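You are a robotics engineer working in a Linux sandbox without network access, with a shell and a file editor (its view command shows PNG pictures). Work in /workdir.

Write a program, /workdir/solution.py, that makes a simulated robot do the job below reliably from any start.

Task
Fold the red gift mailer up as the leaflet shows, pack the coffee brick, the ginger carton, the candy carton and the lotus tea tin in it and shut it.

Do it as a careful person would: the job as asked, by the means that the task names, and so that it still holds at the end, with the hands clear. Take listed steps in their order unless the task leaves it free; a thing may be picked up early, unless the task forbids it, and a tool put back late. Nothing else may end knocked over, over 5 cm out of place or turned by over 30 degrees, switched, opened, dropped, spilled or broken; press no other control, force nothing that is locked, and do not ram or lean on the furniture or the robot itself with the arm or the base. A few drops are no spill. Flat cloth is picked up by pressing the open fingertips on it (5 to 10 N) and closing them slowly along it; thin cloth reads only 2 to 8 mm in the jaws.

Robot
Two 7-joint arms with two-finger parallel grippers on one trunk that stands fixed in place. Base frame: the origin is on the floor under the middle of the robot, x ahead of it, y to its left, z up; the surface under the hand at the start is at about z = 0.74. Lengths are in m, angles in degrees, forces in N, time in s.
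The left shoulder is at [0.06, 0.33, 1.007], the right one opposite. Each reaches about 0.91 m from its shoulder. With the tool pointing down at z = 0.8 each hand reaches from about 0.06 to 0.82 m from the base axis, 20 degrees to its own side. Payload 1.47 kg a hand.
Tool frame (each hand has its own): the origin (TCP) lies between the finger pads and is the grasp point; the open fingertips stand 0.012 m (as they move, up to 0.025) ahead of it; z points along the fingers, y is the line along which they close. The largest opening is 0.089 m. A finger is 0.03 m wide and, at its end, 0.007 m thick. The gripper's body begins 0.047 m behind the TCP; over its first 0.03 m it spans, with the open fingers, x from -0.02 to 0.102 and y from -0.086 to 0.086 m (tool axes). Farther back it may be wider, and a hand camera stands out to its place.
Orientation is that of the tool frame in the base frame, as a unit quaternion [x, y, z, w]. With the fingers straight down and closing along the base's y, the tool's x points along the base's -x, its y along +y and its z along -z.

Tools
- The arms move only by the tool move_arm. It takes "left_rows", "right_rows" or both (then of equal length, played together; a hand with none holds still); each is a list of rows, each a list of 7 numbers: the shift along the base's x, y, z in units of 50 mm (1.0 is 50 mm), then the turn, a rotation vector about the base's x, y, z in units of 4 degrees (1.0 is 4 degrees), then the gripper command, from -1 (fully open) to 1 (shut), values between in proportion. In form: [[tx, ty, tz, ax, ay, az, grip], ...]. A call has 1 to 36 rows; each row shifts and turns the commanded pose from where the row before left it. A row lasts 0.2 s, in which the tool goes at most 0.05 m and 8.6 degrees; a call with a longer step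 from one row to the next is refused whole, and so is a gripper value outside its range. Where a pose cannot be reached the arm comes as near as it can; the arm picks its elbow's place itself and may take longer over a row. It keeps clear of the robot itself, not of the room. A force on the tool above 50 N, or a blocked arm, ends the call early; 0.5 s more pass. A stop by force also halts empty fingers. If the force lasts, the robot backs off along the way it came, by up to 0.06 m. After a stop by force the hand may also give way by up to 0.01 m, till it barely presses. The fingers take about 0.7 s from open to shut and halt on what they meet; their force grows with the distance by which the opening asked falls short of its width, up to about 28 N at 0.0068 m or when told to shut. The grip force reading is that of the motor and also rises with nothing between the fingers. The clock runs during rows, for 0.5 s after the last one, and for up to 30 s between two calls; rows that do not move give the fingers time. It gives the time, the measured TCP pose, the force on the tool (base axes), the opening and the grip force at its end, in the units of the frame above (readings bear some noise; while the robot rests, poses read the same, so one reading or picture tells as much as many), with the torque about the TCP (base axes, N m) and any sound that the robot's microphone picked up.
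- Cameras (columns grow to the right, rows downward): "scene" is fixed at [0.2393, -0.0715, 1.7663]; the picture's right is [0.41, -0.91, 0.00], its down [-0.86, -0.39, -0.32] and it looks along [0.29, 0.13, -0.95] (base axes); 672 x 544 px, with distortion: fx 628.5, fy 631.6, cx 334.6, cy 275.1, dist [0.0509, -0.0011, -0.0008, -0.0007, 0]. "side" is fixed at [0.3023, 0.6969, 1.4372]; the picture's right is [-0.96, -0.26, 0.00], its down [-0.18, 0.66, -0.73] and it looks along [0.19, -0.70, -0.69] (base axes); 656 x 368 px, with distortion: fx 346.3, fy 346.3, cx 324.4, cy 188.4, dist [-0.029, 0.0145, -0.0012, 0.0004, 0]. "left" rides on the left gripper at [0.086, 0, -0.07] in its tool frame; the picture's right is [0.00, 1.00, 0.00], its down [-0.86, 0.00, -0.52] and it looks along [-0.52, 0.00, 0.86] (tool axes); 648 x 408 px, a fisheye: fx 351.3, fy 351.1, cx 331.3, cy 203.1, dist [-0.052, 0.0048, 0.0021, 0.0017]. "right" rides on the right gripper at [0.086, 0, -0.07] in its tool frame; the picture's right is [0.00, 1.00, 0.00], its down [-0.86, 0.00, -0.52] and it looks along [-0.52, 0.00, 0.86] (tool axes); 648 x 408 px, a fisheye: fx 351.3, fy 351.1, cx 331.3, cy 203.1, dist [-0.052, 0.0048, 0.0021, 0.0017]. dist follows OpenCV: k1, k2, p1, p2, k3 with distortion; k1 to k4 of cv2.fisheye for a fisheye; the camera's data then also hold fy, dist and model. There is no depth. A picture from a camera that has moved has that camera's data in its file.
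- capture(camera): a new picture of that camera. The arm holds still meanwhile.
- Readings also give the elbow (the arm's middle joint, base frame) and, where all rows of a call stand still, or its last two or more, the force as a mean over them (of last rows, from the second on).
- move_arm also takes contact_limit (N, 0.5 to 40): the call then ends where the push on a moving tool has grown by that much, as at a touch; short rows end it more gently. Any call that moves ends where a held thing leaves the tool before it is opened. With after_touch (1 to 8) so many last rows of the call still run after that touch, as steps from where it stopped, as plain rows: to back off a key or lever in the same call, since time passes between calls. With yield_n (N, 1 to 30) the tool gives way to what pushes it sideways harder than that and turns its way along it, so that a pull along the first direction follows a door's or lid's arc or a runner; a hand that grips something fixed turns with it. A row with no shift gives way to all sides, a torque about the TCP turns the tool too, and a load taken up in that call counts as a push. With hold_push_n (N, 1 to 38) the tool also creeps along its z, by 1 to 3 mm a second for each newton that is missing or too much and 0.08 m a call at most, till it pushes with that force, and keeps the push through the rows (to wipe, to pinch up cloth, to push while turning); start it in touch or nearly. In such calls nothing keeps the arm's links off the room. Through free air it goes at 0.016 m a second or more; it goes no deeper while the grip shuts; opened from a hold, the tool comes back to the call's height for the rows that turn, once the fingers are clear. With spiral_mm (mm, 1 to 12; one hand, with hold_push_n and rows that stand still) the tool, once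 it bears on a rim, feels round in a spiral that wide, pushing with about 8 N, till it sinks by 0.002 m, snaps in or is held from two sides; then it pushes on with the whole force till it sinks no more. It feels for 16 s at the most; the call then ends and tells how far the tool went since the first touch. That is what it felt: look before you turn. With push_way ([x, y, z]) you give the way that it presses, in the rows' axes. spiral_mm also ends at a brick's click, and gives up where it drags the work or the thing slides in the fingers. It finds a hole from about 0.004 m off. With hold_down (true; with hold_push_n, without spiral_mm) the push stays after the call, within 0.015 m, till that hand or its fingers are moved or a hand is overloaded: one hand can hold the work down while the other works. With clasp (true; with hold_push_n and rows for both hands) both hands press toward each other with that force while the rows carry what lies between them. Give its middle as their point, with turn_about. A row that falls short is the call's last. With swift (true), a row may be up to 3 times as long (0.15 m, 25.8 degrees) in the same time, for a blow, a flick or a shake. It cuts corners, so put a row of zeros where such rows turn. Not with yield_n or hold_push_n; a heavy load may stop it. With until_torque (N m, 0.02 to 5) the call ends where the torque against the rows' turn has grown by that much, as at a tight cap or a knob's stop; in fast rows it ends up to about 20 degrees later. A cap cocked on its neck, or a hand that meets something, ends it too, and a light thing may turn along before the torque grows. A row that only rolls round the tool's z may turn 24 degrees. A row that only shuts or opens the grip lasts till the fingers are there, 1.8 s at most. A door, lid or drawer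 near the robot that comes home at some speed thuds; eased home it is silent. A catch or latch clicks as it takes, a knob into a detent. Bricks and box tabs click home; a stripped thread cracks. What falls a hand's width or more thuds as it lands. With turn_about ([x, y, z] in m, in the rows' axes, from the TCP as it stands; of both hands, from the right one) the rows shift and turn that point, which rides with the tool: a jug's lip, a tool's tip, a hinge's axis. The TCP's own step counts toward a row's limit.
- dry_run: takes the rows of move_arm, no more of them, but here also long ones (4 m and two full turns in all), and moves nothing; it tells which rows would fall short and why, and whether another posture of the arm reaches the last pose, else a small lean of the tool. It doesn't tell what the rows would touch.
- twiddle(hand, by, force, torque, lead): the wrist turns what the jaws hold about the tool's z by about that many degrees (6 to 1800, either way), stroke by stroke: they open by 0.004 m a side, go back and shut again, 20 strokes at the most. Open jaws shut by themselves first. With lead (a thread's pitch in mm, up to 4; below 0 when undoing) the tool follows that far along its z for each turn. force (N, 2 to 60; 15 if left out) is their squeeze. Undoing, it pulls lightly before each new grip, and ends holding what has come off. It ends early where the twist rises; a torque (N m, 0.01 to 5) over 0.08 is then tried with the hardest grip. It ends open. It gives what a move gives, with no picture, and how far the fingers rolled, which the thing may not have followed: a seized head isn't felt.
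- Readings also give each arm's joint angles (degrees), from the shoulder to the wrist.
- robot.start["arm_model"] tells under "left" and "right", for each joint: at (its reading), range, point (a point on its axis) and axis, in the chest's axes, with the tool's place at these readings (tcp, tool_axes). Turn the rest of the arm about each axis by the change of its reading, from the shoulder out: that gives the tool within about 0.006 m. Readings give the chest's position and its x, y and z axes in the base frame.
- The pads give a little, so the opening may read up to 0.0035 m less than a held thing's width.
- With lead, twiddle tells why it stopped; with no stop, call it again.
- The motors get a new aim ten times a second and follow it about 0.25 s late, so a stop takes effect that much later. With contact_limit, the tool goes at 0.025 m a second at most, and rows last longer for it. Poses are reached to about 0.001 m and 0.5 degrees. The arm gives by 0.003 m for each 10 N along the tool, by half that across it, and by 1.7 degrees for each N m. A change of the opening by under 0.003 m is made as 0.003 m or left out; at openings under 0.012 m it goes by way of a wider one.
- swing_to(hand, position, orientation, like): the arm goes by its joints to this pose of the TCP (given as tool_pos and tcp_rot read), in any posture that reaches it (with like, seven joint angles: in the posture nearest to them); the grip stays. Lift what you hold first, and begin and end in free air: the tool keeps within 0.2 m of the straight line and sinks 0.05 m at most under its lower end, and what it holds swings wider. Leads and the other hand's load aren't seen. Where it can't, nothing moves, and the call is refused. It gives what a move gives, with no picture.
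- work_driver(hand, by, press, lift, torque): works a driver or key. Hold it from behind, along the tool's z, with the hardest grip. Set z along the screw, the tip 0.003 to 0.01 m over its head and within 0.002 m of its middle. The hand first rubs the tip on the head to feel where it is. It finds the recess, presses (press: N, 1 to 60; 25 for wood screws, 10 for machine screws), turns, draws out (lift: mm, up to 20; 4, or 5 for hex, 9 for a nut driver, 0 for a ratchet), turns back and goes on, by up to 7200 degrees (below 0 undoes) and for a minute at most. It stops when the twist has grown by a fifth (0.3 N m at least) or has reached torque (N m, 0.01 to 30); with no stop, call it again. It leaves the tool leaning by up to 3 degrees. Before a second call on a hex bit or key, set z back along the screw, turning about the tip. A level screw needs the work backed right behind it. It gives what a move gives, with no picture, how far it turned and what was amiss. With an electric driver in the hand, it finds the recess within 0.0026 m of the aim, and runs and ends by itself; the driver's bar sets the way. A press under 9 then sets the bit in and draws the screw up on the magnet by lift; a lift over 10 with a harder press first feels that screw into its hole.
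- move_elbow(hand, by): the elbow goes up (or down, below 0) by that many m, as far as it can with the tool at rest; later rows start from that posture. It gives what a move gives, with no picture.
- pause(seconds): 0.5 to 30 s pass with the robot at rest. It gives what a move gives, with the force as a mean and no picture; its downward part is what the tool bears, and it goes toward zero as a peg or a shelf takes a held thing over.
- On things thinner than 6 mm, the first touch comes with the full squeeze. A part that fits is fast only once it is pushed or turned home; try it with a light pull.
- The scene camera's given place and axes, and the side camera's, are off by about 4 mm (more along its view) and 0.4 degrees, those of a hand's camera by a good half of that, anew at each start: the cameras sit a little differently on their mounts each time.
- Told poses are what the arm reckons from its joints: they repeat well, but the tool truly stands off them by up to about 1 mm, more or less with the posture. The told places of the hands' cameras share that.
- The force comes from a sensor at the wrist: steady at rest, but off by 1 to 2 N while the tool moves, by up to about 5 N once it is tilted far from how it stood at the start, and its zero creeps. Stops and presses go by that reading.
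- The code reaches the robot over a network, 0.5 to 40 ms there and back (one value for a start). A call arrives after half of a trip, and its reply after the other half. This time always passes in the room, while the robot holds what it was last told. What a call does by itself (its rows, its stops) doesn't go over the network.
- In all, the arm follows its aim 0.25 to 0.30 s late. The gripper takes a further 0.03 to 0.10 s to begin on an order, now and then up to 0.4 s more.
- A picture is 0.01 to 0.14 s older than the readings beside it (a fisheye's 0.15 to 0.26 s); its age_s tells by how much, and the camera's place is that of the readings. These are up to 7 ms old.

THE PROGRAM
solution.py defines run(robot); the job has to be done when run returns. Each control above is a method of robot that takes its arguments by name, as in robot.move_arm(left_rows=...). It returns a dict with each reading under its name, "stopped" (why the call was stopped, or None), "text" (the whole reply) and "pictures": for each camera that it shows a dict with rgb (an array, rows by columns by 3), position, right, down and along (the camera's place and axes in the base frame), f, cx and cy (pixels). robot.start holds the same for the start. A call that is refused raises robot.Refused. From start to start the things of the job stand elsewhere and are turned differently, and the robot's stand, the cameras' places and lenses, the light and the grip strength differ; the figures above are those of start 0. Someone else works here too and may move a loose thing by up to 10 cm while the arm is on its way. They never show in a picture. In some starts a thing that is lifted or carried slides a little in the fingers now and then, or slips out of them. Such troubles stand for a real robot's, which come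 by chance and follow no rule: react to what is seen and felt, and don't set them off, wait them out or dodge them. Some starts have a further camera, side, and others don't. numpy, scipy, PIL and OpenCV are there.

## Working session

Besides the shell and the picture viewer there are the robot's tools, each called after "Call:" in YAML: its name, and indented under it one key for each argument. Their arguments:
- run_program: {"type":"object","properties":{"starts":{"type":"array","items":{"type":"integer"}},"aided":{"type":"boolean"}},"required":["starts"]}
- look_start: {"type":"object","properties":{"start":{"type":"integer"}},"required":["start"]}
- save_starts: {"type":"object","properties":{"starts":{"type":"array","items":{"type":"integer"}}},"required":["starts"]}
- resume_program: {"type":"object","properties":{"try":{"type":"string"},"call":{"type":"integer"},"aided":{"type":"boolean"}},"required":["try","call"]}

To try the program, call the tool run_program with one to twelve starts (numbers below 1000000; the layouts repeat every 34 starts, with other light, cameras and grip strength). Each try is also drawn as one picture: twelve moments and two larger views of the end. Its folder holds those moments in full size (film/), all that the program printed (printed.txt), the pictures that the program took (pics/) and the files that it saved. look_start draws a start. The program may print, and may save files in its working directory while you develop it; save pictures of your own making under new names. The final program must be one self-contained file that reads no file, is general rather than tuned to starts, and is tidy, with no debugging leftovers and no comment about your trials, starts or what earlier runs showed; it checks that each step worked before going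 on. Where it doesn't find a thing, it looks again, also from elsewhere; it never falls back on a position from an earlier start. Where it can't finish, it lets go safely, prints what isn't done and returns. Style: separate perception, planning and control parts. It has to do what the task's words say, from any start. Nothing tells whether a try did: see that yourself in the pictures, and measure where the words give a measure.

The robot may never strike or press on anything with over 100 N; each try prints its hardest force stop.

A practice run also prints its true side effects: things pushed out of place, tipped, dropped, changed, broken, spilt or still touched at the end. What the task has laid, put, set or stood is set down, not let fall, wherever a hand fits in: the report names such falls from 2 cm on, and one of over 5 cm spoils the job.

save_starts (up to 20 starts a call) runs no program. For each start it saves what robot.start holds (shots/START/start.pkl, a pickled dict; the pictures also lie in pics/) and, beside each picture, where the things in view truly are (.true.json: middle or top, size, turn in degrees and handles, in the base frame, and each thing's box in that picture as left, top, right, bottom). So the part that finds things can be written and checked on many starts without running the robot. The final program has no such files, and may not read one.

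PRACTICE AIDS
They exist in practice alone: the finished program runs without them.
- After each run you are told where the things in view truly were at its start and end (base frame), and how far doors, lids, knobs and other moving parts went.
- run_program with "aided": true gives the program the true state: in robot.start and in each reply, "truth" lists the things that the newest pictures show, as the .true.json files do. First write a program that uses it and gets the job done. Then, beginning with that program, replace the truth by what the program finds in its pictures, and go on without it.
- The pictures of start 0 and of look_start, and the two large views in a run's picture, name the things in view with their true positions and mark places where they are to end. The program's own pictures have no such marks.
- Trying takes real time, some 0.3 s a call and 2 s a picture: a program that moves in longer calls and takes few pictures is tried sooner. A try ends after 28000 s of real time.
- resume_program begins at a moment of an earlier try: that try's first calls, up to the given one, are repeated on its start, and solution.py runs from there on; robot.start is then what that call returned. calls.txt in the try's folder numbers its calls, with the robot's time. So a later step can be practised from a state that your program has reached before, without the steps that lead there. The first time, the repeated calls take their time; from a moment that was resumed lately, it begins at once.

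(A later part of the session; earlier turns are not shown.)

```bash
cd /workdir; cat src/b_vision.py
```

```text
# ======================================================================================
# Perception
# ======================================================================================

CELL = 5.0
GRID = np.stack(np.meshgrid(np.arange(150, 1150, CELL), np.arange(-850, 850, CELL), [TABLE], indexing="ij"), -1)[:, :, 0]


def ramp(values, low, high):
    return np.clip((values - low) / (high - low), 0, 1).astype(np.float32)


class View:
    """One picture, with its colours taken relative to the table's wood."""

    def __init__(self, camera, picture, fingers=()):
        self.camera, self.lens = camera, picture
        self.told = shift(*np.multiply(picture["position"], 1000))
        self.told[:3, :3] = np.array([picture["right"], picture["down"], picture["along"]]).T
        self.pose = self.told
        rgb = cv2.GaussianBlur(picture["rgb"].astype(np.float32), (0, 0), 0.9) + 4
        log = np.log(rgb)
        colour = np.dstack([log[..., 0] - log[..., 1], log[..., 2] - log[..., 1], log.mean(2)])
        wood = self._wood_colour(colour)
        warm, blue, light = np.moveaxis(colour - wood, 2, 0)
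        unlike = np.hypot((warm + blue) / 0.09, (warm - blue + 0.25 * np.minimum(light, 0)) / 0.2)
        self.wood = ramp(unlike, 1.5, 0.8) * ramp(light, -1.1, -0.7)
        self.red = ramp(warm, 0.3, 0.5) * ramp(warm + blue, 0.45, 0.65)
        self.redness = np.maximum(rgb[..., 0] - rgb[..., 1] * np.exp(wood[0]), 0).astype(np.float32)
        self.clear = np.ones_like(self.wood)
        for corners in fingers:
            cv2.fillConvexPoly(self.clear, cv2.convexHull(np.round(self.pixels(corners)).astype(np.int32)), 0)
        black = ramp(light, -1.0, -1.3) * ramp(warm, 0.08, -0.02) * ramp(blue, 0.05, 0.15)
        self.like = {
            "coffee brick": ramp(warm, -0.2, -0.1) * ramp(blue, -0.25, -0.15) * ramp(light, 0.1, -0.2)
            * (1 - self.wood) * (1 - self.red) * (1 - black) * self.clear,
            "ginger carton": ramp(warm + blue, -0.15, -0.3) * ramp(warm, -0.25, -0.15),
            "candy carton": ramp(blue, 0.1, 0.18) * ramp(warm, -0.05, -0.12) * ramp(warm, -0.38, -0.28) * ramp(light, -0.3, 0.1),
            "lotus tea tin": ramp(warm, -0.27, -0.38) * ramp(light, -1.8, -1.4),
        }

    def _wood_colour(self, colour):
        pixels = self.pixels(GRID[40:120, 60:-60].reshape(-1, 3))
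        samples = np.stack([read(colour[..., channel], pixels) for channel in range(3)], 1)
        middle = np.array([0.18, -0.3, 4.9])
        for reach in (0.18, 0.1, 0.06):
            near = samples[(np.abs(samples - middle) < (reach, reach, 0.9)).all(1)]
            middle = np.median(near, 0) if len(near) > 40 else middle
        return middle

    def pixels(self, points, pose=None):
        local = apply(inverse(self.pose if pose is None else pose), points)
        k = self.lens["dist"]
        if self.lens["model"] == "fisheye":
            radius = np.maximum(np.hypot(local[..., 0], local[..., 1]), 1e-9)
            angle = np.arctan2(radius, local[..., 2])
            scale = angle * np.polyval([k[3], k[2], k[1], k[0], 1], np.minimum(angle, 1.5) ** 2) / radius
            u, v = local[..., 0] * scale, local[..., 1] * scale
        else:
            a, b = local[..., 0] / local[..., 2], local[..., 1] / local[..., 2]
            square = a * a + b * b
            scale = np.polyval([k[4], k[1], k[0], 1], square)
            u = a * scale + 2 * k[2] * a * b + k[3] * (square + 2 * a * a)
            v = b * scale + k[2] * (square + 2 * b * b) + 2 * k[3] * a * b
        return np.stack([self.lens["f"] * u + self.lens["cx"], self.lens["fy"] * v + self.lens["cy"]], -1)

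    def at(self, layer, points):
        return read(layer, self.pixels(points))


def read(layer, pixels):
    """A layer's values at these pixels; 0 outside the picture."""
    return ndimage.map_coordinates(layer, [pixels[..., 1], pixels[..., 0]], order=1, mode="constant")


def dotted(corners, spacing):
    """Points along a closed polygon, and the side's direction at each."""
    points, tangents = [], []
    for start, end in zip(corners, np.roll(corners, -1, 0)):
        count = max(1, round(np.linalg.norm(end - start) / spacing))
        points += [start + (end - start) * (index + 0.5) / count for index in range(count)]
        tangents += [unit(end - start)] * count
    return np.array(points), np.array(tangents)


class Face:
    """A flat face of a thing, as points along its rim and across it, in the frame of the part that bears it."""

    def __init__(self, part, corners, normal):
        corners = np.array(corners, float)
        self.part, self.normal = part, np.array(normal, float)
        self.rim, tangents = dotted(corners, 6.0)
        self.outward = np.cross(tangents, self.normal)
        self.outward *= np.sign(np.sum(self.outward * (self.rim - corners.mean(0))))
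        self.border = np.concatenate([np.linspace(a, b, 6, endpoint=False) for a, b in zip(corners, np.roll(corners, -1, 0))])
        spokes = dotted(corners, 25.0)[0] - corners.mean(0)
        self.spots = corners.mean(0) + np.concatenate([0.85 * spokes, 0.45 * spokes[::2]])


MAILER_FACES = [Face(panel, [(x, y, z) for x, y in outline], way * Z)
                for panel, (*_, outline) in PANELS.items() for z, way in ((0, -1), (CARD, 1))]


def faces_of(name):
    length, width, height = GOODS[name]
    if name == "lotus tea tin":
        plan = [(length / 2 * cos(a), length / 2 * sin(a)) for a in range(0, 360, 15)]
    else:
        plan = [(x * length / 2, y * width / 2) for x, y in ((1, 1), (-1, 1), (-1, -1), (1, -1))]
    sides = [Face(name, [(*a, 0), (*b, 0), (*b, height), (*a, height)], unit((b[1] - a[1], a[0] - b[0], 0)))
             for a, b in zip(plan, plan[1:] + plan[:1])]
    return sides + [Face(name, [(x, y, height) for x, y in plan], Z)]


GOODS_FACES = {name: faces_of(name) for name in GOODS}


def mailer_parts(box, angles):
    parts = {}
    for panel, (parent, point, axis, _) in PANELS.items():
        angle = angles.get(panel, 0.0)
        base = parts.get(parent, box)
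        parts[panel] = base @ turn(axis, angle, np.array([*point, MID])) if angle else base
    return parts


def outline_in(view, faces, parts):
    """The rim points that lie on a thing's outline in a picture: their parts, places, pixels and outward directions."""
    facing = [face for face in faces
              if apply(inverse(parts[face.part]), view.pose[:3, 3]) @ face.normal > face.rim[0] @ face.normal]
    covered = np.zeros(view.wood.shape, np.uint8)
    for face in facing:
        cv2.fillPoly(covered, [np.round(8 * view.pixels(apply(parts[face.part], face.border))).astype(np.int32)], 1, shift=3)
    names = [face.part for face in facing for _ in face.rim]
    local = np.concatenate([face.rim for face in facing])
    pixels, beyond, ahead = (
        view.pixels(np.concatenate([apply(parts[face.part], face.rim + nudge(face)) for face in facing]))
        for nudge in (lambda face: 0, lambda face: face.outward, lambda face: np.cross(face.normal, face.outward)))
    normals = (ahead - pixels)[:, ::-1] * (1, -1)
    normals *= np.sign(np.sum(normals * (beyond - pixels), 1, keepdims=True)) / (np.linalg.norm(normals, axis=1, keepdims=True) + 1e-9)
    sideways = normals[:, ::-1] * (1, -1)
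    keep = read(covered.astype(np.float32), pixels - 3 * normals) > 0.5
    for out, along in ((2, 0), (7, 0), (4, 3), (4, -3)):
        keep &= read(covered.astype(np.float32), pixels + out * normals + along * sideways) < 0.5
    return [name for name, kept in zip(names, keep) if kept], local[keep], pixels[keep], normals[keep]


def edge_offsets(view, level, inside, pixels, normals, reach):
    """How far along each normal the thing truly ends against the table; NaN where that isn't seen."""
    offsets = np.arange(-reach - 8, reach + 8.5, 0.5)
    lines = pixels[:, None] + offsets[:, None] * normals[:, None]
    profile = read(level, lines)
    fall = -ndimage.gaussian_filter1d(profile, 1.5, axis=1, order=1)
    within, without = np.roll(read(inside, lines), 6, 1), np.roll(read(view.wood, lines), -12, 1)
    crest = fall == ndimage.maximum_filter1d(fall, 3, axis=1)
    merit = fall * crest * (within > 0.5) * (without > 0.5) * (np.abs(offsets) <= reach) / (1 + (offsets / reach) ** 2)
    best, rows = merit.argmax(1).clip(1, len(offsets) - 2), np.arange(len(pixels))
    before, peak, after = (fall[rows, best + step] for step in (-1, 0, 1))
    found = (merit[rows, best] > 0) & (peak > 0.05 * profile[rows, (best - 6).clip(0)])
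    return np.where(found, offsets[best] + 0.25 * (after - before) / np.maximum(2 * peak - before - after, 1e-9), np.nan)


def mounted(view, error):
    """A camera's pose when it sits off its told place by a shift and a turn."""
    pose = shift(*error[:3])
    pose[:3, :3] = cv2.Rodrigues(np.radians(error[3:]))[0]
    return view.told @ pose


class Fit:
    """Adjusts the figures that place a thing until its outline lies on the edges in the pictures.

    With mounts, the cameras' errors are found along with them.
    """

    def __init__(self, views, faces, layers, place, guess, spread, reaches=(14, 8, 4, 3), mounts=None):
        self.views, self.place, self.count = views, place, len(guess)
        self.cameras = list(mounts or ())
        prior = np.concatenate([guess] + [np.zeros(6) for _ in self.cameras])
        spread = np.concatenate([spread] + [MOUNT_SPREAD[camera] for camera in self.cameras])
        figures = np.concatenate([guess] + [mounts[camera] for camera in self.cameras])
        for reach in reaches:
            self._match(figures, faces, layers, reach)
            figures = self._solve(figures, prior, spread, max(0.7, reach / 5))
        misses = np.abs(self._misses(figures))
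        self.values, self.mounts = figures[:self.count], self._mounts(figures)
        self.support = int(np.sum(misses < 1.5))
        self.share = self.support / max(1, len(misses))

    def _mounts(self, figures):
        return dict(zip(self.cameras, figures[self.count:].reshape(-1, 6)))

    def _match(self, figures, faces, layers, reach):
        parts, mounts, self.matches = self.place(figures[:self.count]), self._mounts(figures), []
        for view in self.views:
            if mounts:
                view.pose = mounted(view, mounts[view.camera])
            names, local, pixels, normals = outline_in(view, faces, parts)
            offsets = edge_offsets(view, *layers(view), pixels, normals, reach)
            seen = np.isfinite(offsets)
            index = np.array([list(parts).index(name) for name in names], int)
            self.matches.append((view, index[seen], local[seen], (pixels + offsets[:, None] * normals)[seen], normals[seen]))

    def _misses(self, figures):
        poses, mounts, misses = np.array(list(self.place(figures[:self.count]).values())), self._mounts(figures), []
        for view, index, local, targets, normals in self.matches:
            points = np.einsum("nij,nj->ni", poses[index, :3, :3], local) + poses[index, :3, 3]
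            pixels = view.pixels(points, mounted(view, mounts[view.camera]) if mounts else None)
            misses.append(np.sum((pixels - targets) * normals, 1))
        return np.concatenate(misses)

    def _solve(self, figures, prior, spread, scale):
        misses = self._misses(figures)
        slopes = np.stack([(self._misses(figures + 0.01 * step) - misses) / 0.01 for step in np.eye(len(figures))], 1)
        change = np.zeros(len(figures))
        for loosening in (4, 3, 2, 1, 1, 1):
            weights = EDGE_WEIGHT / (1 + ((misses + slopes @ change) / (scale * loosening)) ** 2) ** 2
            stiffness = slopes.T @ (slopes * weights[:, None]) + np.diag(spread ** -2.0)
            change = -np.linalg.solve(stiffness, slopes.T @ (weights * misses) + (figures - prior) / spread ** 2)
        self.doubt = np.sqrt(np.diag(np.linalg.inv(stiffness)))
        return figures + change


EDGE_WEIGHT = 0.25
MOUNT_SPREAD = {"left": [2.5] * 3 + [0.25] * 3, "right": [2.5] * 3 + [0.25] * 3, "scene": [4, 4, 8] + [0.4] * 3}


def red_layers(view):
    return view.redness, view.red


def cover(views, layer, points):
    """How well points lie on what a layer marks rather than on bare table, summed over the last axis but one."""
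    return sum(view.at(layer(view) - view.wood, points).sum(-1) for view in views)


def best_place(views, layer, spots, places):
    """Of the places (x, y, yaw) on the table, the one at which a thing's spots are best covered."""
    places = np.asarray(places, float)
    c, s = cos(places[:, 2:]), sin(places[:, 2:])
    points = np.stack([places[:, :1] + c * spots[:, 0] - s * spots[:, 1], places[:, 1:2] + s * spots[:, 0] + c * spots[:, 1],
                       np.broadcast_to(TABLE + spots[:, 2], (len(places), len(spots)))], -1)
    return places[np.argmax(cover(views, layer, points))]


def around(place, reach, step, swing, swing_step):
    shifts, turns = np.arange(-reach, reach + 1e-6, step), np.arange(-swing, swing + 1e-6, swing_step)
    return np.stack(np.meshgrid(shifts, shifts, turns), -1).reshape(-1, 3) + place


def mailer_spots(angles):
    parts = mailer_parts(np.eye(4), angles)
    return np.concatenate([apply(parts[face.part], face.spots) for face in MAILER_FACES[1::2]])


def search_blank(views):
    """Roughly where the flat blank lies, wherever that is."""
    votes = sum(view.at(view.red - view.wood, GRID) for view in views)
    middle = GRID[np.unravel_index(np.argmax(ndimage.gaussian_filter(np.clip(votes, -1, 1), 70 / CELL)), votes.shape)]
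    places = [around((*(middle + apply(turn(Z, yaw), (0, -50, 0)))[:2], yaw), 40, 20, 0, 1) for yaw in range(-180, 180, 8)]
    spots = mailer_spots({})[::2]
    place = best_place(views, lambda view: view.red, spots, np.concatenate(places))
    return best_place(views, lambda view: view.red, spots, around(place, 16, 4, 6, 2))


def finger_hulls(pose, gap):
    """Corner points of boxes round a hand's fingers and their linkage."""
    tip = finger_reach(gap)
    boxes = [((gap / 2 - 1.5, gap / 2 + 14), (tip - 45, tip + 2)), ((5, gap / 2 + 34), (-45, tip - 36))]
    return [apply(pose, [(x, side * y, z) for x in (-17, 17) for y in ys for z in np.linspace(*zs, 4)])
            for side in SIDES for ys, zs in boxes]


def cells_of(points):
    return (np.asarray(points)[..., :2] - GRID[0, 0, :2]) / CELL


def largest(mask):
    labels, count = ndimage.label(mask)
    return labels == 1 + np.argmax(np.bincount(labels.ravel(), minlength=2)[1:]) if count else mask


class Table:
    """The table top and the leaflet that stands on it, as distances from their borders."""

    def __init__(self, views, box):
        bare = np.sum([view.at(view.wood, GRID) for view in views], 0) > 0.7
        under = np.zeros(bare.shape, np.uint8)
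        for face in MAILER_FACES:
            cv2.fillPoly(under, [np.round(cells_of(apply(box, face.border))[:, ::-1]).astype(np.int32)], 1)
        under = ndimage.binary_dilation(under, iterations=3)
        bare = ndimage.binary_opening(bare, iterations=2)
        bare &= largest(bare | under)
        top = np.zeros(bare.shape, np.uint8)
        cv2.fillConvexPoly(top, cv2.convexHull(np.argwhere(bare)[:, ::-1].astype(np.int32)), 1)
        self.inland = ndimage.distance_transform_edt(np.pad(top, 1))[1:-1, 1:-1] * CELL
        self.leaflet = largest(ndimage.binary_opening((self.inland > 10) & ~bare & ~under, iterations=3))
        self.room = ndimage.distance_transform_edt(~self.leaflet) * CELL

    def from_edge(self, points):
        return read(self.inland, cells_of(points)[..., ::-1])

    def from_leaflet(self, points):
        return read(self.room, cells_of(points)[..., ::-1])


def search_goods(views, name, allowed):
    """Roughly where one of the goods lies, among the allowed cells."""
    def layer(view):
        return view.like[name]

    votes = sum(view.at(layer(view) - 0.5 * view.wood, GRID + 0.7 * GOODS[name][2] * Z) for view in views)
    votes = ndimage.gaussian_filter(votes * allowed, 12 / CELL)
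    middle = GRID[np.unravel_index(np.argmax(votes), votes.shape)]
    spots = np.concatenate([face.spots for face in GOODS_FACES[name]])
    return best_place(views, lambda view: layer(view) + 0.5 * (1 - view.wood), spots, around((*middle[:2], 0), 21, 3, 84, 12))


def fit_goods(views, name, guess):
    return Fit(views, GOODS_FACES[name], lambda view: (1 - view.wood, (1 - view.wood) * view.clear * (1 - view.red)),
               lambda figures: {name: on_table(*figures)}, guess, [10, 10, 0.1 if name == "lotus tea tin" else 20], (8, 5, 3))
```

```bash
cd /workdir; cat src/d_fold.py src/e_pack.py src/f_lid.py; cat dev/mk.sh dev/real.py
```

```text
# ======================================================================================
# Planning: folding the tray
# ======================================================================================

SET_TIME = 6.0


def ear_pinch(side):
    return tool((side * (EAR_X + 13), -89, MID), -side * X, -Y, CARD)


def wall_pinch(side, wide):
    """A grip on the flat front wall from its free edge; a wide one leans away from the other hand."""
    if wide:
        return tool((side * 58, -91, MID), (-side * sin(24), cos(24), 0), -side * X, CARD)
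    return tool((side * 28, -91, MID), Y, side * X, CARD)


def wing_pinch(side):
    return tool((side * 112, 200, MID), (-side * cos(12), -sin(12), 0), Y, CARD)


def on_front(box, side, angle, wide=False):
    return box @ folded("front", {"front": angle}) @ wall_pinch(side, wide)


def lift_ear(arms, box, side):
    """Catch a front ear's edge with one pad and bend the ear up, while the other hand holds the blank down."""
    def pad(x, z, lean=4.0):
        return box @ tool((side * x, -86, z), leaning(side * lean), -Y, 60, (0, -side * 30)), 60

    def holder(z):
        return box @ tool((-side * 45, -86, z), leaning(-side * 20), Y, 0, (0, -side * 4.4)), 0

    other = -side
    arms.move({other: [holder(40)], side: [pad(162, 40)]})
    arms.move({other: [holder(5)], side: [pad(162, 2)]}, pace=12, settle=1)
    arms.press(other, 16)
    free, x, z = arms.force(side), 162.0, 2.0
    while (arms.force(side) - free)[2] < 0.6 and z > -3:
        z -= 0.8
        arms.go(side, pad(x, z), settle=2)
    while side * (arms.force(side) - free) @ box[:3, 0] < 5.5:
        x -= 1.5
        if x < 140:
            raise Trouble("the pad missed the ear's edge")
        arms.go(side, pad(x, z), settle=2)
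    edge = apply(inverse(box) @ arms.pose(side), (0, -side * 30, finger_reach(60))) * (side, 1, 1)
    load = edge[0] - x
    arms.go(side, *(pad(edge[0] - EAR_LENGTH * (1 - cos(a)) - load * cos(a),
                        z + (edge[2] - z) * min(1, a / 10) + (EAR_LENGTH - load) * sin(a), 4 + a / 4)
                    for a in steps(0, 42, 2)), settle=1)
    arms.go(side, pad(165, 36, 14), pace=12)


def pinch_ear(arms, box, side):
    def ramp(x, z):
        return box @ tool((side * x, -86, z), leaning(side * 35), -Y, 40, (0, -side * 20)), 40

    grip = box @ folded(("front ear", side), {("front ear", side): 55}) @ ear_pinch(side)
    arms.go(side, ramp(165, 12))
    arms.go(side, ramp(163, 5), ramp(118, 5), (grip, 14), pace=7)
    arms.grip({side: 0})


def raise_front(arms, box, side):
    def on_ear(angle):
        return box @ folded(("front ear", side), {("front ear", side): 55, "front": angle}) @ ear_pinch(side)

    other = -side
    arms.lift_off(other)
    arms.go(other, (backed(on_front(box, other, 80), 110), 30))
    arms.go(side, *map(on_ear, steps(0, 64, 5)))
    note("wall up")
    arms.go(other, backed(on_front(box, other, 64), 50), on_front(box, other, 64), pace=20)
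    arms.grip({other: 0})
    note("handover")
    arms.grip({side: 30})
    arms.go(side, backed(on_ear(64), 70))

    def flatten(x, y, z=18):
        return box @ tool((side * x, y, z), leaning(side * 10), -Y, 0, (15, 0)), 0

    arms.move({other: [on_front(box, other, a) for a in (72, 80, 88)], side: [flatten(160, 0, 90), flatten(145, -15, 50), flatten(145, -15)]})
    arms.go(side, flatten(147, -60), flatten(145, -82), pace=14)
    note("ear flat")
    arms.go(side, flatten(147, -50), flatten(200, -30, 110))
    arms.go(other, *(on_front(box, other, a) for a in steps(88, 140, 6)))
    arms.wait(SET_TIME)
    note("front over")
    arms.go(other, *(on_front(box, other, a) for a in steps(140, 84, 8)))


def tipped(box, height, angle):
    """The mailer lifted by its front crease, with the floor sloping up toward the back by an angle."""
    return raised(box, height) @ turn(X, angle, np.array([0, -WALL_Y, MID]))


def raise_back(arms, eyes, box, goal, side):
    """Let the blank hang by its front wall, take a wing and fold the back wall while setting it down at the goal."""
    def on_wing(where, angle, lead):
        return where @ folded("lid", {"back": angle, "lid": lead}) @ wing_pinch(side)

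    other, height, held = -side, 210, 60
    ready = box @ tool((side * 230, 170, 170), leaning(side * 45), Y)
    arms.go(side, ready @ turn(Z, side * -170), ready @ turn(Z, side * -85), ready)
    arms.move({other: [on_front(raised(box, h), other, a) for h, a in ((3, 70), (20, held), (height, held))],
               side: [ready, (backed(on_wing(tipped(box, height, -18), 0, 0), 70), 60)]})
    slope = eyes.slope(box, height, held)
    grip = on_wing(tipped(box, height, slope), 0, -2)
    arms.go(side, backed(grip, 55), grip, pace=20)
    note("at wing")
    arms.grip({side: 0})
    paths = {side: [], other: []}
    for angle in steps(0, 100, 5):
        share = min(1.0, (1 - cos(angle)) / 0.5)
        where = blend(box, goal, share)
        lift = np.interp(angle, (0, 15, 65), (height, height - 30, 0))
        paths[other].append(on_front(raised(where, lift), other, np.interp(angle, (0, 40, 80, 100), (held, 98, 98, 76))))
        paths[side].append(on_wing(tipped(where, lift + 1, slope * max(0, 1 - angle / 35)), angle, min(angle / 2, 8)))
    arms.move(paths)
    note("back up")


def set_back(arms, box, side):
    """Bend the back wall well past upright so that it stays up; the lid is bent back out of the way."""
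    def on_wing(angle, slope):
        return box @ folded("lid", {"back": angle, "lid": slope - angle}) @ wing_pinch(side)

    other = -side
    arms.go(side, on_wing(106, 115), on_wing(112, 122))
    arms.grip({other: 24})
    clear = backed(on_front(box, other, 76), 50)
    arms.go(other, clear, *(shift(*box[:3, :3] @ (other * x, -30, z)) @ clear for x, z in ((30, 0), (130, 20))))
    arms.go(side, *(on_wing(a, np.interp(a, (112, 122, 146), (122, 130, 108))) for a in steps(112, 146, 4)))
    arms.wait(SET_TIME)
    note("back over",['scene','side'])
    arms.go(side, *(on_wing(a, np.interp(a, (110, 146), (84, 108))) for a in steps(146, 110, 8)))
    arms.grip({side: 60})
    arms.go(side, backed(on_wing(100, 78), 70))
    note("released",['scene','side'])
    arms.go(other, box @ tool((other * 250, -70, 200), -Z, other * X))
    arms.swing(other, box @ tool((other * 250, -70, 200), -Z, side * X), (110, -55, -85, 125, -45, 65, -45))
    note("swung")


HELD = 88.0


def take_front(arms, box, side):
    """Pinch the standing front wall from above."""
    grip = on_front(box, side, HELD - 4, True)
    arms.go(side, (backed(grip, 55), 45))
    arms.go(side, grip, pace=25)
    arms.grip({side: 0})
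    arms.go(side, on_front(box, side, HELD, True))


def leave(arms, side, gap=30):
    arms.grip({side: gap})
    arms.go(side, backed(arms.aim[side], 65))


def fold_ears(arms, box, side):
    """Sweep a fingertip round the two ears of one side while the other hand holds the front wall."""
    def back(angle):
        z = np.interp(angle, (-25, 50, 140), (20, 34, 26))
        tip = apply(folded(("back ear", side), {"back": 80, ("back ear", side): angle}), (side * 146, 81, 0))
        return box @ tool((tip[0], tip[1], z), leaning(side * 48), -Y, 0, (np.interp(angle, (60, 110), (15, -15)), 0)), 0

    def front(angle, z=20):
        tip = apply(folded(("front ear", side), {"front": HELD, ("front ear", side): angle}), (side * 146, -80, 0))
        return box @ tool((tip[0], tip[1], z), leaning(side * 12), -Y, 0, (np.interp(angle, (60, 110), (-15, 15)), side * 7)), 0

    def outside(waypoint, x, z):
        return shift(*box[:3, :3] @ (side * x, 0, z)) @ waypoint[0], 0

    arms.go(side, outside(back(-25), 70, 70), outside(back(-25), 10, 10), back(-25))
    arms.go(side, *map(back, steps(-25, 158, 10)))
    arms.wait(3)
    note("back ear",['side','scene'])
    arms.go(side, *map(back, steps(158, 60, 20)), outside(back(60), 60, 60), outside(front(-35), 30, 70), front(-35))
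    arms.go(side, *map(front, steps(-35, 158, 10)))
    arms.wait(3)
    note("front ear")
    arms.go(side, *map(front, steps(158, 70, 20)), front(70, 90))
    note("ears",['side','scene'])


def take_ears(arms, box, side, back=73):
    """Pinch both ears of one side and push them down, which draws the front and back walls upright."""
    def grip(z):
        return box @ tool((side * EAR_X, 0, z), -Z, -Y, CARD)

    other = -side
    arms.move({side: [(grip(85), 40)], other: [on_front(box, other, a, True) for a in (80, back)]})
    arms.go(side, grip(25), pace=25)
    arms.go(side, (grip(25), 12))
    arms.grip({side: 0})
    note("ears pinched",['side','scene',NAME[side]])
    leave(arms, other)
    for z in 12,6,3,0:
        arms.go(side, grip(z), pace=4, settle=1)
        note("pushed",['side','scene'])
    arms.relax(side)
    note("relaxed",['side','scene',NAME[side]])


def roll_side(arms, box, side):
    """Raise a side wall, roll it over the ears and squeeze it until its tabs click into the floor."""
    def finger(x, z, lean, gap=0.0, y=-12.0):
        """The finger nearer the mailer's middle, placed by the back of its tip."""
        return box @ tool((side * x, y, z), leaning(side * lean), -Y, gap, (0, side * (gap / 2 + 7))), gap

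    def under(angle):
        return finger(SIDE_X + 102 * cos(angle), 102 * sin(angle), np.interp(angle, (20, 90), (50, 15)))

    def over(angle):
        lean, gap = np.interp(angle, (0, 70), (15, 0)), np.interp(angle, (10, 70), (0, 56))
        return finger(SIDE_X - 4 - 43 * sin(angle), 62 + 43 * cos(angle), lean, gap, -5)

    def straddle(inner, outer, z):
        return box @ tool((side * (inner + outer) / 2, -5, z), -Z, -Y, outer - inner), outer - inner

    def tilted(angle):
        return box @ turn(Y, -side * angle, -side * SIDE_X * X) @ inverse(box) @ holding

    other = -side
    holding = arms.aim[other]
    arms.move({other: [tilted(3), tilted(9)], side: [finger(260, 90, 35), finger(255, 25, 50)]})
    arms.go(side, finger(245, 16, 50), finger(208, 16, 50), pace=20)
    note("under")
    arms.move({other: [tilted(a) for a in (6, 3, 1, 0)], side: [under(a) for a in (16, 24, 30, 36)]})
    arms.go(side, *map(under, steps(36, 90, 8)), *map(over, steps(0, 90, 10)))
    note("over")
    arms.go(side, straddle(63, 119, 52), straddle(65, 109, 48), straddle(68, 108, 36), straddle(73, 108, 20), straddle(76, 108, 6), pace=8)
    note("down")
    arms.go(side, *(straddle(*place) for place in ((80, 106, 6), (84, 105.5, 6), (88, 105, 7), (92, 105, 8))), settle=1)
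    note("nearly")
    arms.go(side, straddle(100, 100, 8), settle=3)
    note("squeezed")
    arms.go(side, straddle(86, 114, 8), settle=1)
    arms.go(side, straddle(86, 114, 78))
    note("rolled")


def seat_side(arms, box, side):
    """Press on a rolled wall's top until its tabs are home."""
    def tip(z):
        return box @ tool((side * 99, -5, z), -Z, -Y), 0

    arms.go(side, tip(78), tip(70), settle=2)
    free, z = arms.force(side), 62
    while (arms.force(side) - free)[2] < 22 and z > 44:
        z -= 3
        arms.go(side, tip(z), pace=4, settle=1)
    note("seated %d" % z)
    arms.go(side, tip(78))


def take_side(arms, box, side):
    """Pinch a finished side wall from above."""
    def grip(z):
        return box @ tool((side * 100, -5, z), -Z, -Y, 9)

    arms.go(side, (grip(78), 30), settle=1)
    arms.go(side, grip(32), pace=25)
    arms.grip({side: 0})


# ======================================================================================
# Planning: packing
# ======================================================================================

# Where each of the goods goes on the mailer's floor, in packing order, and whether the fingers take it by its ends.
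SLOTS = {
    "coffee brick": ((-34.5, -25.0), True),
    "candy carton": ((47.0, -17.5), False),
    "ginger carton": ((38.5, 30.5), True),
    "lotus tea tin": ((-48.0, 29.0), True),
}
GRIP_HEIGHT = 12.0


def grip_width(name):
    return GOODS[name][0 if SLOTS[name][1] else 1]


def grip_on(name, side):
    """The tool pose on one of the goods, in the frame that lies on the table under it."""
    if SLOTS[name][1]:
        return tool((0, 0, GRIP_HEIGHT), leaning(0, -12), -Y, grip_width(name))
    return tool((0, 0, GRIP_HEIGHT), -Z, -side * X, grip_width(name))


def handy(place, name, side):
    """Of the frames that describe one of the goods equally well, the one that suits the wrist."""
    best = unit((-0.4, side, 0))
    choices = [place @ turn(Z, angle) for angle in (0, 180)]
    if name == "lotus tea tin":
        choices = [on_table(*place[:2, 3], -90)]
    return max(choices, key=lambda frame: (frame @ grip_on(name, side))[:3, 0] @ best)


def pick(arms, name, place, side):
    width = grip_width(name)
    grip = handy(place, name, side) @ grip_on(name, side)
    arms.go(side, (raised(grip, 60), min(FULL_GAP, width + 30)))
    arms.go(side, grip, pace=20)
    arms.grip({side: width - 9})
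    note("gripped " + name, [NAME[side]])
    arms.go(side, raised(grip, 85))


def put(arms, box, name, side):
    grip = box @ shift(*SLOTS[name][0], CARD) @ grip_on(name, side)
    arms.go(side, raised(grip, 75))
    arms.go(side, raised(grip, 32), pace=20)
    note("over " + name, [NAME[side]])
    fell = arms.feel(side, raised(grip, -4), 3)
    print("set down at", apply(inverse(grip), arms.pose(side)[:3, 3]), arms.force(side))
    arms.grip({side: grip_width(name) + 6})
    note("put " + name, [NAME[side]])
    arms.go(side, raised(grip, 30), pace=15)
    arms.go(side, raised(grip, 95))


# ======================================================================================
# Planning: shutting the lid
# ======================================================================================

BACK = 89.0
TIPPED = 44.0


def on_flap(box, flap, lid, angle=0.0):
    return box @ folded(flap, {flap: angle, "back": BACK, "lid": lid})


def on_wing(box, side, lid, wing=0.0):
    pinch = tool((side * (WING_X + 22), LID_Y + 62, MID), (-side * sin(40), -cos(40), 0), -side * X, CARD)
    return on_flap(box, ("wing", side), lid, wing) @ pinch


def on_tuck(box, side, lid, tuck=0.0):
    pinch = tool((side * 45, TUCK_Y + 22, MID), (-side * sin(40), -cos(40), 0), -side * X, CARD)
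    return on_flap(box, "tuck", lid, tuck) @ pinch


def pinch_flaps(arms, grips):
    arms.move({side: [(backed(grip, 65), 40)] for side, grip in grips.items()})
    arms.move({side: [grip] for side, grip in grips.items()}, pace=25)
    arms.grip({side: 0 for side in grips})


def bend_tuck(arms, box, lid, side):
    """Give the tuck flap a lasting bend while the other hand holds the lid by its wing."""
    other = -side
    pinch_flaps(arms, {other: on_wing(box, other, lid)})
    pinch_flaps(arms, {side: on_tuck(box, side, lid)})
    note("tuck pinched")
    arms.go(side, *(on_tuck(box, side, lid, angle) for angle in steps(0, 112, 8)))
    arms.wait(4)
    note("tuck over")
    arms.go(side, *(on_tuck(box, side, lid, angle) for angle in steps(112, 64, 8)))
    leave(arms, side)
    note("tuck left")


def enter_wings(arms, box, lid, side):
    """Fold both wings in and tip the lid until they run inside the side walls."""
    arms.go(side, backed(on_wing(box, side, lid), 130))
    pinch_flaps(arms, {side: on_wing(box, side, lid)})
    note("wings pinched")
    arms.move({hand: [on_wing(box, hand, lid, angle) for angle in steps(0, 92, 8)] for hand in SIDES})
    note("wings in")
    arms.move({hand: [on_wing(box, hand, angle, 92) for angle in steps(lid, TIPPED, 6)] for hand in SIDES})
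    note("lid tipped", ['side', 'scene'])


def close_lid(arms, box, side):
    """One hand leaves its wing to press the lid down; then the other steers the tuck flap in behind the front wall."""
    def presser(lid, clear=0.0, out=48.0):
        spot = apply(folded("lid", {"back": BACK, "lid": lid}), (0, LID_Y + out, -clear))
        return box @ tool(spot, leaning(side * 4, np.interp(lid, (40, 80), (8, 4))), Y, 50, (-15, 0)), 50

    def guide(lid, tuck, along=38.0):
        spot = apply(folded("tuck", {"back": BACK, "lid": lid, "tuck": tuck}), (0, TUCK_Y + along, 0))
        return box @ tool(spot + (0, -5, -4), leaning(0, -38), side * X, 0), 0

    def moved(pose, *by):
        return shift(*box[:3, :3] @ by) @ pose

    def leave_wing(hand):
        arms.grip({hand: 24})
        clear = backed(arms.aim[hand], 55)
        return clear, moved(clear, hand * 70, 0, 30)

    other = -side
    above = presser(TIPPED, 30)[0]
    arms.go(side, *leave_wing(side), (moved(above, side * 170, -30, 70), 50), moved(above, 0, 0, 30), above)
    arms.go(side, presser(TIPPED, 6), presser(TIPPED + 5), pace=10)
    note("presser on", ['side', 'scene'])
    above = guide(54, 45)[0]
    arms.go(other, *leave_wing(other), (moved(above, other * 110, -30, 20), 0), moved(above, 0, -10, 0))
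    arms.go(side, *(presser(angle) for angle in steps(TIPPED + 5, 58, 3)))
    note("lid half", ['side', 'scene'])
    arms.go(other, *(guide(54, angle) for angle in steps(40, 114, 8)), pace=20)
    note("tuck pushed", ['side', 'scene'])
    arms.move({side: [presser(angle) for angle in (62, 66, 70, 74, 78)],
               other: [guide(*place) for place in ((57, 114), (60, 113), (63, 112), (66, 110, 35), (70, 107, 28))]})
    note("tuck in", ['side', 'scene'])
    arms.go(other, moved(arms.aim[other], 0, -25, 5), moved(arms.aim[other], other * 150, -25, 90))
    note("guide off", ['side', 'scene'])
    arms.go(side, *(presser(angle) for angle in steps(78, 96, 3)))
    note("pressed", ['side', 'scene'])
    arms.wait(4)
    arms.go(side, presser(90, 60))
    note("shut", ['side', 'scene'])
#!/bin/sh
cd /workdir; cat src/[acdef]*.py dev/real.py > solution.py; printf 'def main(arms):\n' >> solution.py; sed 's/^/    /' >> solution.py; python -m py_compile solution.py


np.set_printoptions(precision=1,suppress=True,linewidth=200)
SH={'front wall':'F','back wall':'B','lid':'L','tuck flap':'T','right outer wall':'Ro','right wall top':'Rt','right inner wall':'Ri','left outer wall':'Lo','left wall top':'Lt','left inner wall':'Li','right front ear':'rf','left front ear':'lf','right back ear':'rb','left back ear':'lb','right lid wing':'rw','left lid wing':'lw'}
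CAMS=['side']
def truth(cams=None):
    T={}
    for c in cams or CAMS:
        for t in ROBOT.capture(camera=c).get('truth',[]): T[t['name']]=t
    return T
def note(tag,cams=None):
    T=truth(cams); m=T.get('red gift mailer'); r=ARMS.reading
    print(f'[{tag}] t',r['time'],(m['centre'],m['yaw'],m['tilt']) if m else None,' '.join(f"{v}={T['red gift mailer '+k]['now']:.0f}" for k,v in SH.items() if 'red gift mailer '+k in T and abs(T['red gift mailer '+k]['now'])>1.5))
    print('    ',' | '.join(f"{NAME[s][0]} F{ARMS.force(s)} w{ARMS.gap(s):.1f} "+' '.join('%.0f'%a for a in r[NAME[s]+'_joint angles']) for s in SIDES))
    return T
def tb():
    for c in('scene','side','left','right'):
        t=truth([c]).get('red gift mailer')
        if t: return on_table(t['centre'][0]*1e3,t['centre'][1]*1e3,t['yaw'])
def tg(name):
    for c in('scene','side','left','right'):
        t=truth([c]).get(name)
        if t: return on_table(t['centre'][0]*1e3,t['centre'][1]*1e3,t['yaw'])
class Eyes:
    def slope(s,box,height,held): return note('hang',['side','scene'])['red gift mailer front wall']['now']-held
    def box(s,b): return tb()
eyes=Eyes()
class Spy:
    def __init__(s,r): s.r=r; s.start=r.start; s.Refused=r.Refused
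    def __getattr__(s,k):
        f=getattr(s.r,k)
        def g(**kw):
            r=f(**kw); t=r.get('text','')
            if k!='capture':
                odd=[l for l in t.split('\n') if l and not l.startswith(('time','left_','right_','chest','truth','truly')) and 'joints allow' not in l]
                if odd: print('   >>',r.get('time'),' / '.join(odd)[:330])
            return r
        return g
_ca=Arms._check_arrival
def _check(self,sides):
    for s in sides:
        d=self.pose(s)[:3,3]-self.aim[s][:3,3]; f=np.linalg.norm(self.force(s))
        if np.linalg.norm(d)>1.5+0.6*f: print('   miss',NAME[s],self.reading['time'],d,'F %.1f'%f,[l for l in self.reading['text'].split('\n') if 'allow' in l or 'short' in l])
    _ca(self,sides)
Arms._check_arrival=_check
def run(robot):
    global ROBOT,ARMS
    ROBOT=Spy(robot); ARMS=Arms(ROBOT)
    try: main(ARMS)
    except Trouble as e: print('TROUBLE',e); note('trouble')
```

View /workdir/start0/pics/000_scene.png

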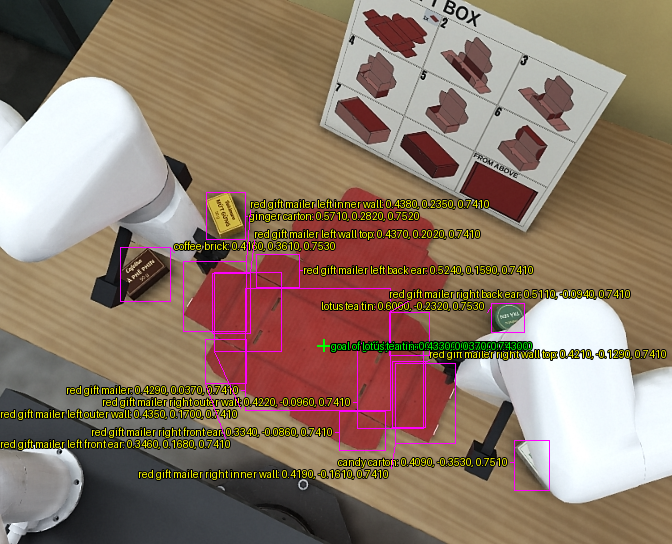

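```bash
cd /workdir; cat dev/vv.py dev/sv.py dev/kin.py dev/arm.py dev/geo.py dev/crop.py; ls runs | tail -20; ls runs/052_start2 runs/052_start2/pics; cat solution.py | tail -40
```

```text
import sys,glob,time; sys.path.insert(0,'/workdir/dev'); from sv import *; import geo
np.set_printoptions(precision=2,suppress=True,linewidth=200)
exec(''.join(open(f).read() for f in sorted(glob.glob('/workdir/src/[ab]*.py'))))
def drawfit(fit,k=1.0):
    out=[]; ms=fit._misses(np.concatenate([fit.values]+[fit.mounts[c] for c in fit.cameras])); i=0
    for view,index,local,t,n in fit.matches:
        im=cv2.resize(view.lens['rgb'],None,fx=k,fy=k,interpolation=cv2.INTER_CUBIC)
        for p,nn in zip(t,n):
            m=ms[i]; i+=1; q=(p+.5)*k-.5; cv2.circle(im,tuple(q.round().astype(int).tolist()),1,(0,255,0) if abs(m)<1.5 else (0,0,255),-1)
        out.append(im)
    return out
import pickle,glob,numpy as np,cv2
STARTS=[2,3,12,15,16,17,19,21,22,25,31,33]
def survey(s): return pickle.load(open(f'/workdir/runs/052_start{s}/survey.pkl','rb'))
def sheet(ims,cols,path='view/c.png',size=None):
    ims=[cv2.resize(i,size,interpolation=cv2.INTER_AREA) if size else i for i in ims]; ims+=[ims[0]*0]*(-len(ims)%cols)
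    cv2.imwrite(path,np.vstack([np.hstack(ims[i:i+cols]) for i in range(0,len(ims),cols)])[...,::-1])
"""Kinematic stand-in: integrates rows, logs hand poses."""
import sys,glob; sys.path.insert(0,'/workdir/dev')
import numpy as np
exec(''.join(open(f).read() for f in sorted(glob.glob('/workdir/src/[a-f]*.py'))))
def note(*a,**k): LOG.append(a[0])
LOG=[]
class Fake:
    def __init__(s):
        s.P={h:tool((420,y,1050),-Z,-X) for h,y in(('left',250),('right',-250))}; s.w={h:88.8 for h in s.P}; s.n=0; s.t=0; s.start=s.read()
    def read(s):
        r={'stopped':None,'time':s.t,'text':''}
        for h,p in s.P.items(): r.update({h+'_tool_pos':p[:3,3]/1e3,h+'_tcp_rot':Rotation.from_matrix(p[:3,:3]).as_quat(),h+'_grip_width':s.w[h]/1e3,h+'_wrist_force':[0,0,0]})
        return r
    def move_arm(s,**k):
        hs=[h for h in s.P if h+'_rows' in k]
        for i in range(len(k[hs[0]+'_rows'])):
            for h in hs:
                r=np.array(k[h+'_rows'][i]); s.P[h]=s.P[h].copy(); s.P[h][:3,3]+=r[:3]*50; s.P[h][:3,:3]=Rotation.from_rotvec(np.radians(r[3:6]*4)).as_matrix()@s.P[h][:3,:3]; s.w[h]=(1-r[6])*44.4
            LOG.append({h:(s.P[h],s.w[h]) for h in s.P}); s.t+=.2
        s.t+=.5; return s.read()
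    def pause(s,seconds): s.t+=seconds+.5; return s.read()
    def swing_to(s,hand,position,orientation,like):
        p=shift(*np.multiply(position,1e3)); p[:3,:3]=Rotation.from_quat(orientation).as_matrix(); s.P[hand]=p; s.t+=3; return s.read()
def hull(w):
    t=finger_reach(w); B=[(-15,15,w/2,w/2+7,t-37,t),(-8,8,w/2,w/2+13,t-40,t-9),(-14,14,w/2,w/2+17,t-53,t-38),(-14,14,0,w/2+32,t-67,t-52),(-7,7,0,np.interp(w,[0,44.5,89],[53,73,87]),-72,-40),(-23,29,0,52,-60,-47),(-37,37,0,45,-150,-100),(-55,-30,0,20,-122,-82),(70,103,0,16,-97,-63),(-45,45,0,45,-300,-150)]
    return np.array([(x,s*y,z) for x0,x1,y0,y1,z0,z1 in B for x in(x0,x1) for y in(y0,y1) for z in(z0,z1) for s in(-1,1)])
import numpy as np,pickle
from scipy.spatial.transform import Rotation as Rot
S=pickle.load(open('/workdir/shots/0/start.pkl','rb'))['arm_model']
def rod(a,t):
    K=np.array([[0,-a[2],a[1]],[a[2],0,-a[0]],[-a[1],a[0],0]]); return np.eye(3)+np.sin(t)*K+(1-np.cos(t))*K@K
class Arm:
    def __init__(s,h):
        A=S[h]; s.h=h; s.at=np.array(A['at']); s.q=s.at.copy(); s.rg=np.array(A['range']); s.pt=np.array(A['point'])+[0,0,1.007]; s.ax=np.array(A['axis']); s.ax/=np.linalg.norm(s.ax,axis=1)[:,None]
        s.tcp=np.array(A['tcp'])+[0,0,1.007]; s.R0=Rot.from_matrix(np.array(A['tool_axes']).T).as_matrix(); s.reset()
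    def reset(s): s.mn=s.q.copy(); s.mx=s.q.copy(); s.err=0; s.low=9
    def fk(s,q):
        R=np.eye(3); t=np.zeros(3); P=[];A=[]
        for i in range(7):
            p=R@s.pt[i]+t; a=R@s.ax[i]; P.append(p); A.append(a); Q=rod(a,np.radians(q[i]-s.at[i])); R=Q@R; t=Q@(t-p)+p
        return R@s.tcp+t,R@s.R0,np.array(P),np.array(A)
    def track(s,p,R,n=5):
        for k in range(n):
            t,Q,P,A=s.fk(s.q); e=np.r_[p-t,0.2*Rot.from_matrix(R@Q.T).as_rotvec()]; J=np.r_[np.cross(A,t-P).T,0.2*A.T]
            u=(s.q-s.rg.mean(1))/(np.ptp(s.rg,axis=1)/2); g=-u**5*0.6; g[2]-=np.radians(s.q[2])*0.05; g[4]-=np.radians(s.q[4])*0.02
            Ji=J.T@np.linalg.inv(J@J.T+1e-5*np.eye(6)); dq=Ji@e+np.clip((np.eye(7)-Ji@J)@g,-.02,.02)*(k<3)
            s.q=np.clip(s.q+np.degrees(np.clip(dq,-.3,.3)),*s.rg.T)
        t,Q,P,A=s.fk(s.q); s.err=max(s.err,np.linalg.norm(np.r_[p-t,0.2*Rot.from_matrix(R@Q.T).as_rotvec()])); s.mn=np.minimum(s.mn,s.q); s.mx=np.maximum(s.mx,s.q); s.low=min(s.low,P[3:,2].min()-0.74); s.P=P
    def report(s):
        r=s.h[0].upper()+' '+' '.join(f'{a:.0f}..{b:.0f}' if b-a>1 else f'{a:.0f}' for a,b in zip(s.mn,s.mx))+(f' SHORT {s.err*1e3:.0f}' if s.err>.002 else '')+(f' low {s.low*1e3:.0f}' if s.low<.12 else ''); s.reset(); return r
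import numpy as np, cv2, pickle, json, glob
def project(pic, P):
    P=np.asarray(P,float).reshape(-1,3)-np.asarray(pic['position'])
    R=np.array([pic['right'],pic['down'],pic['along']],float)
    c=P@R.T
    d=np.asarray(pic['dist'],float)
    if pic['model']=='fisheye':
        r=np.hypot(c[:,0],c[:,1]); th=np.arctan2(r,c[:,2])
        td=th*(1+d[0]*th**2+d[1]*th**4+d[2]*th**6+d[3]*th**8)
        s=td/np.maximum(r,1e-12); x=c[:,0]*s;y=c[:,1]*s
    else:
        a=c[:,0]/c[:,2];b=c[:,1]/c[:,2];r2=a*a+b*b
        k=1+d[0]*r2+d[1]*r2*r2+d[4]*r2**3
        x=a*k+2*d[2]*a*b+d[3]*(r2+2*a*a); y=b*k+d[2]*(r2+2*b*b)+2*d[3]*a*b
    return np.stack([pic['f']*x+pic['cx'],pic['fy']*y+pic['cy']],1)
def ortho(pic,x0,x1,y0,y1,z,res):
    xs=np.arange(x1,x0,-res); ys=np.arange(y1,y0,-res)
    X,Y=np.meshgrid(xs,ys,indexing='ij')
    uv=project(pic,np.stack([X,Y,np.full_like(X,z)],-1)).reshape(X.shape+(2,)).astype(np.float32)
    return cv2.remap(pic['rgb'],uv[...,0],uv[...,1],cv2.INTER_CUBIC)
def load(s): return pickle.load(open(f'/workdir/shots/{s}/start.pkl','rb'))
def truth(s):
    T={}
    for f in glob.glob(f'/workdir/shots/{s}/pics/*.true.json'):
        for t in json.load(open(f))['things']: T[t['name']]=t
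    return T
def loadpic(path):
    from PIL import Image
    p=json.load(open(path[:-4]+'.json')); p['rgb']=np.array(Image.open(path).convert('RGB')); return p
import sys,cv2,numpy as np,glob
# crop.py run x0 y0 x1 y1 scale cols name...
run=glob.glob(f'runs/{sys.argv[1]}*')[0]; x0,y0,x1,y1=map(int,sys.argv[2:6]); k=float(sys.argv[6]); cols=int(sys.argv[7])
ims=[]
for n in sys.argv[8:]:
    f=(glob.glob(f'{run}/pics/{n}*.png')+glob.glob(f'{run}/film/{n}*'))[0]; im=cv2.resize(cv2.imread(f)[y0:y1,x0:x1],None,fx=k,fy=k,interpolation=cv2.INTER_CUBIC); cv2.putText(im,n,(4,16),0,.6,(255,255,0),1); ims.append(im)
ims+=[ims[0]*0]*(-len(ims)%cols)
cv2.imwrite('view/c.png',np.vstack([np.hstack(ims[i:i+cols]) for i in range(0,len(ims),cols)]))
044_start0
045_start0
046_start0
047_start0
048_start0
049_start0
050_start0
051_start0
052_start12
052_start15
052_start16
052_start17
052_start19
052_start2
052_start21
052_start22
052_start25
052_start3
052_start31
052_start33
runs/052_start2:
calls.txt
film
film.png
pics
printed.txt
solution.py
survey.pkl

runs/052_start2/pics:
000_left.json
000_left.png
000_right.json
000_right.png
000_scene.json
000_scene.png
000_side.json
000_side.png
003_left.json
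003_left.png
004_right.json
004_right.png
005_scene.json
005_scene.png
007_left.json
007_left.png
008_right.json
008_right.png
011_left.json
011_left.png
012_right.json
012_right.png
    def box(s,b): return tb()
eyes=Eyes()
class Spy:
    def __init__(s,r): s.r=r; s.start=r.start; s.Refused=r.Refused
    def __getattr__(s,k):
        f=getattr(s.r,k)
        def g(**kw):
            r=f(**kw); t=r.get('text','')
            if k!='capture':
                odd=[l for l in t.split('\n') if l and not l.startswith(('time','left_','right_','chest','truth','truly')) and 'joints allow' not in l]
                if odd: print('   >>',r.get('time'),' / '.join(odd)[:330])
            return r
        return g
_ca=Arms._check_arrival
def _check(self,sides):
    for s in sides:
        d=self.pose(s)[:3,3]-self.aim[s][:3,3]; f=np.linalg.norm(self.force(s))
        if np.linalg.norm(d)>1.5+0.6*f: print('   miss',NAME[s],self.reading['time'],d,'F %.1f'%f,[l for l in self.reading['text'].split('\n') if 'allow' in l or 'short' in l])
    _ca(self,sides)
Arms._check_arrival=_check
def run(robot):
    global ROBOT,ARMS
    ROBOT=Spy(robot); ARMS=Arms(ROBOT)
    try: main(ARMS)
    except Trouble as e: print('TROUBLE',e); note('trouble')
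def main(arms):
    import pickle
    R=on_table(0,0,-90); out=[]
    def shot(tag,cams):
        for c in cams:
            r=ROBOT.capture(camera=c); p=r['pictures'][c]; out.append(dict(tag=tag,cam=c,pic=p,truth=r.get('truth'),hands={s:arms.pose(s) for s in SIDES},gaps={s:arms.gap(s) for s in SIDES}))
        print(tag,arms.reading['time'],' | '.join(' '.join('%.0f'%a for a in arms.reading[NAME[s]+'_joint angles']) for s in SIDES))
    for s in sorted(SIDES,key=lambda s:s*arms.pose(s)[1,3],reverse=True):
        arms.swing(s,R@tool((s*260,420,370),leaning(0,10),-Y,FULL_GAP),(110,-55,-85,125,-45,65,-130))
    shot('high',['left','right','scene'])
    arms.move({s:[R@tool((s*240,520,300),leaning(s*28),-s*X,FULL_GAP)] for s in SIDES},settle=1)
    shot('inward',['left','right'])
    arms.move({s:[R@tool((s*170,480,240),-Z,(s*0.6,-0.8,0),FULL_GAP)] for s in SIDES},settle=1)
    shot('low',['left','right'])
    pickle.dump(out,open('survey.pkl','wb'))
```

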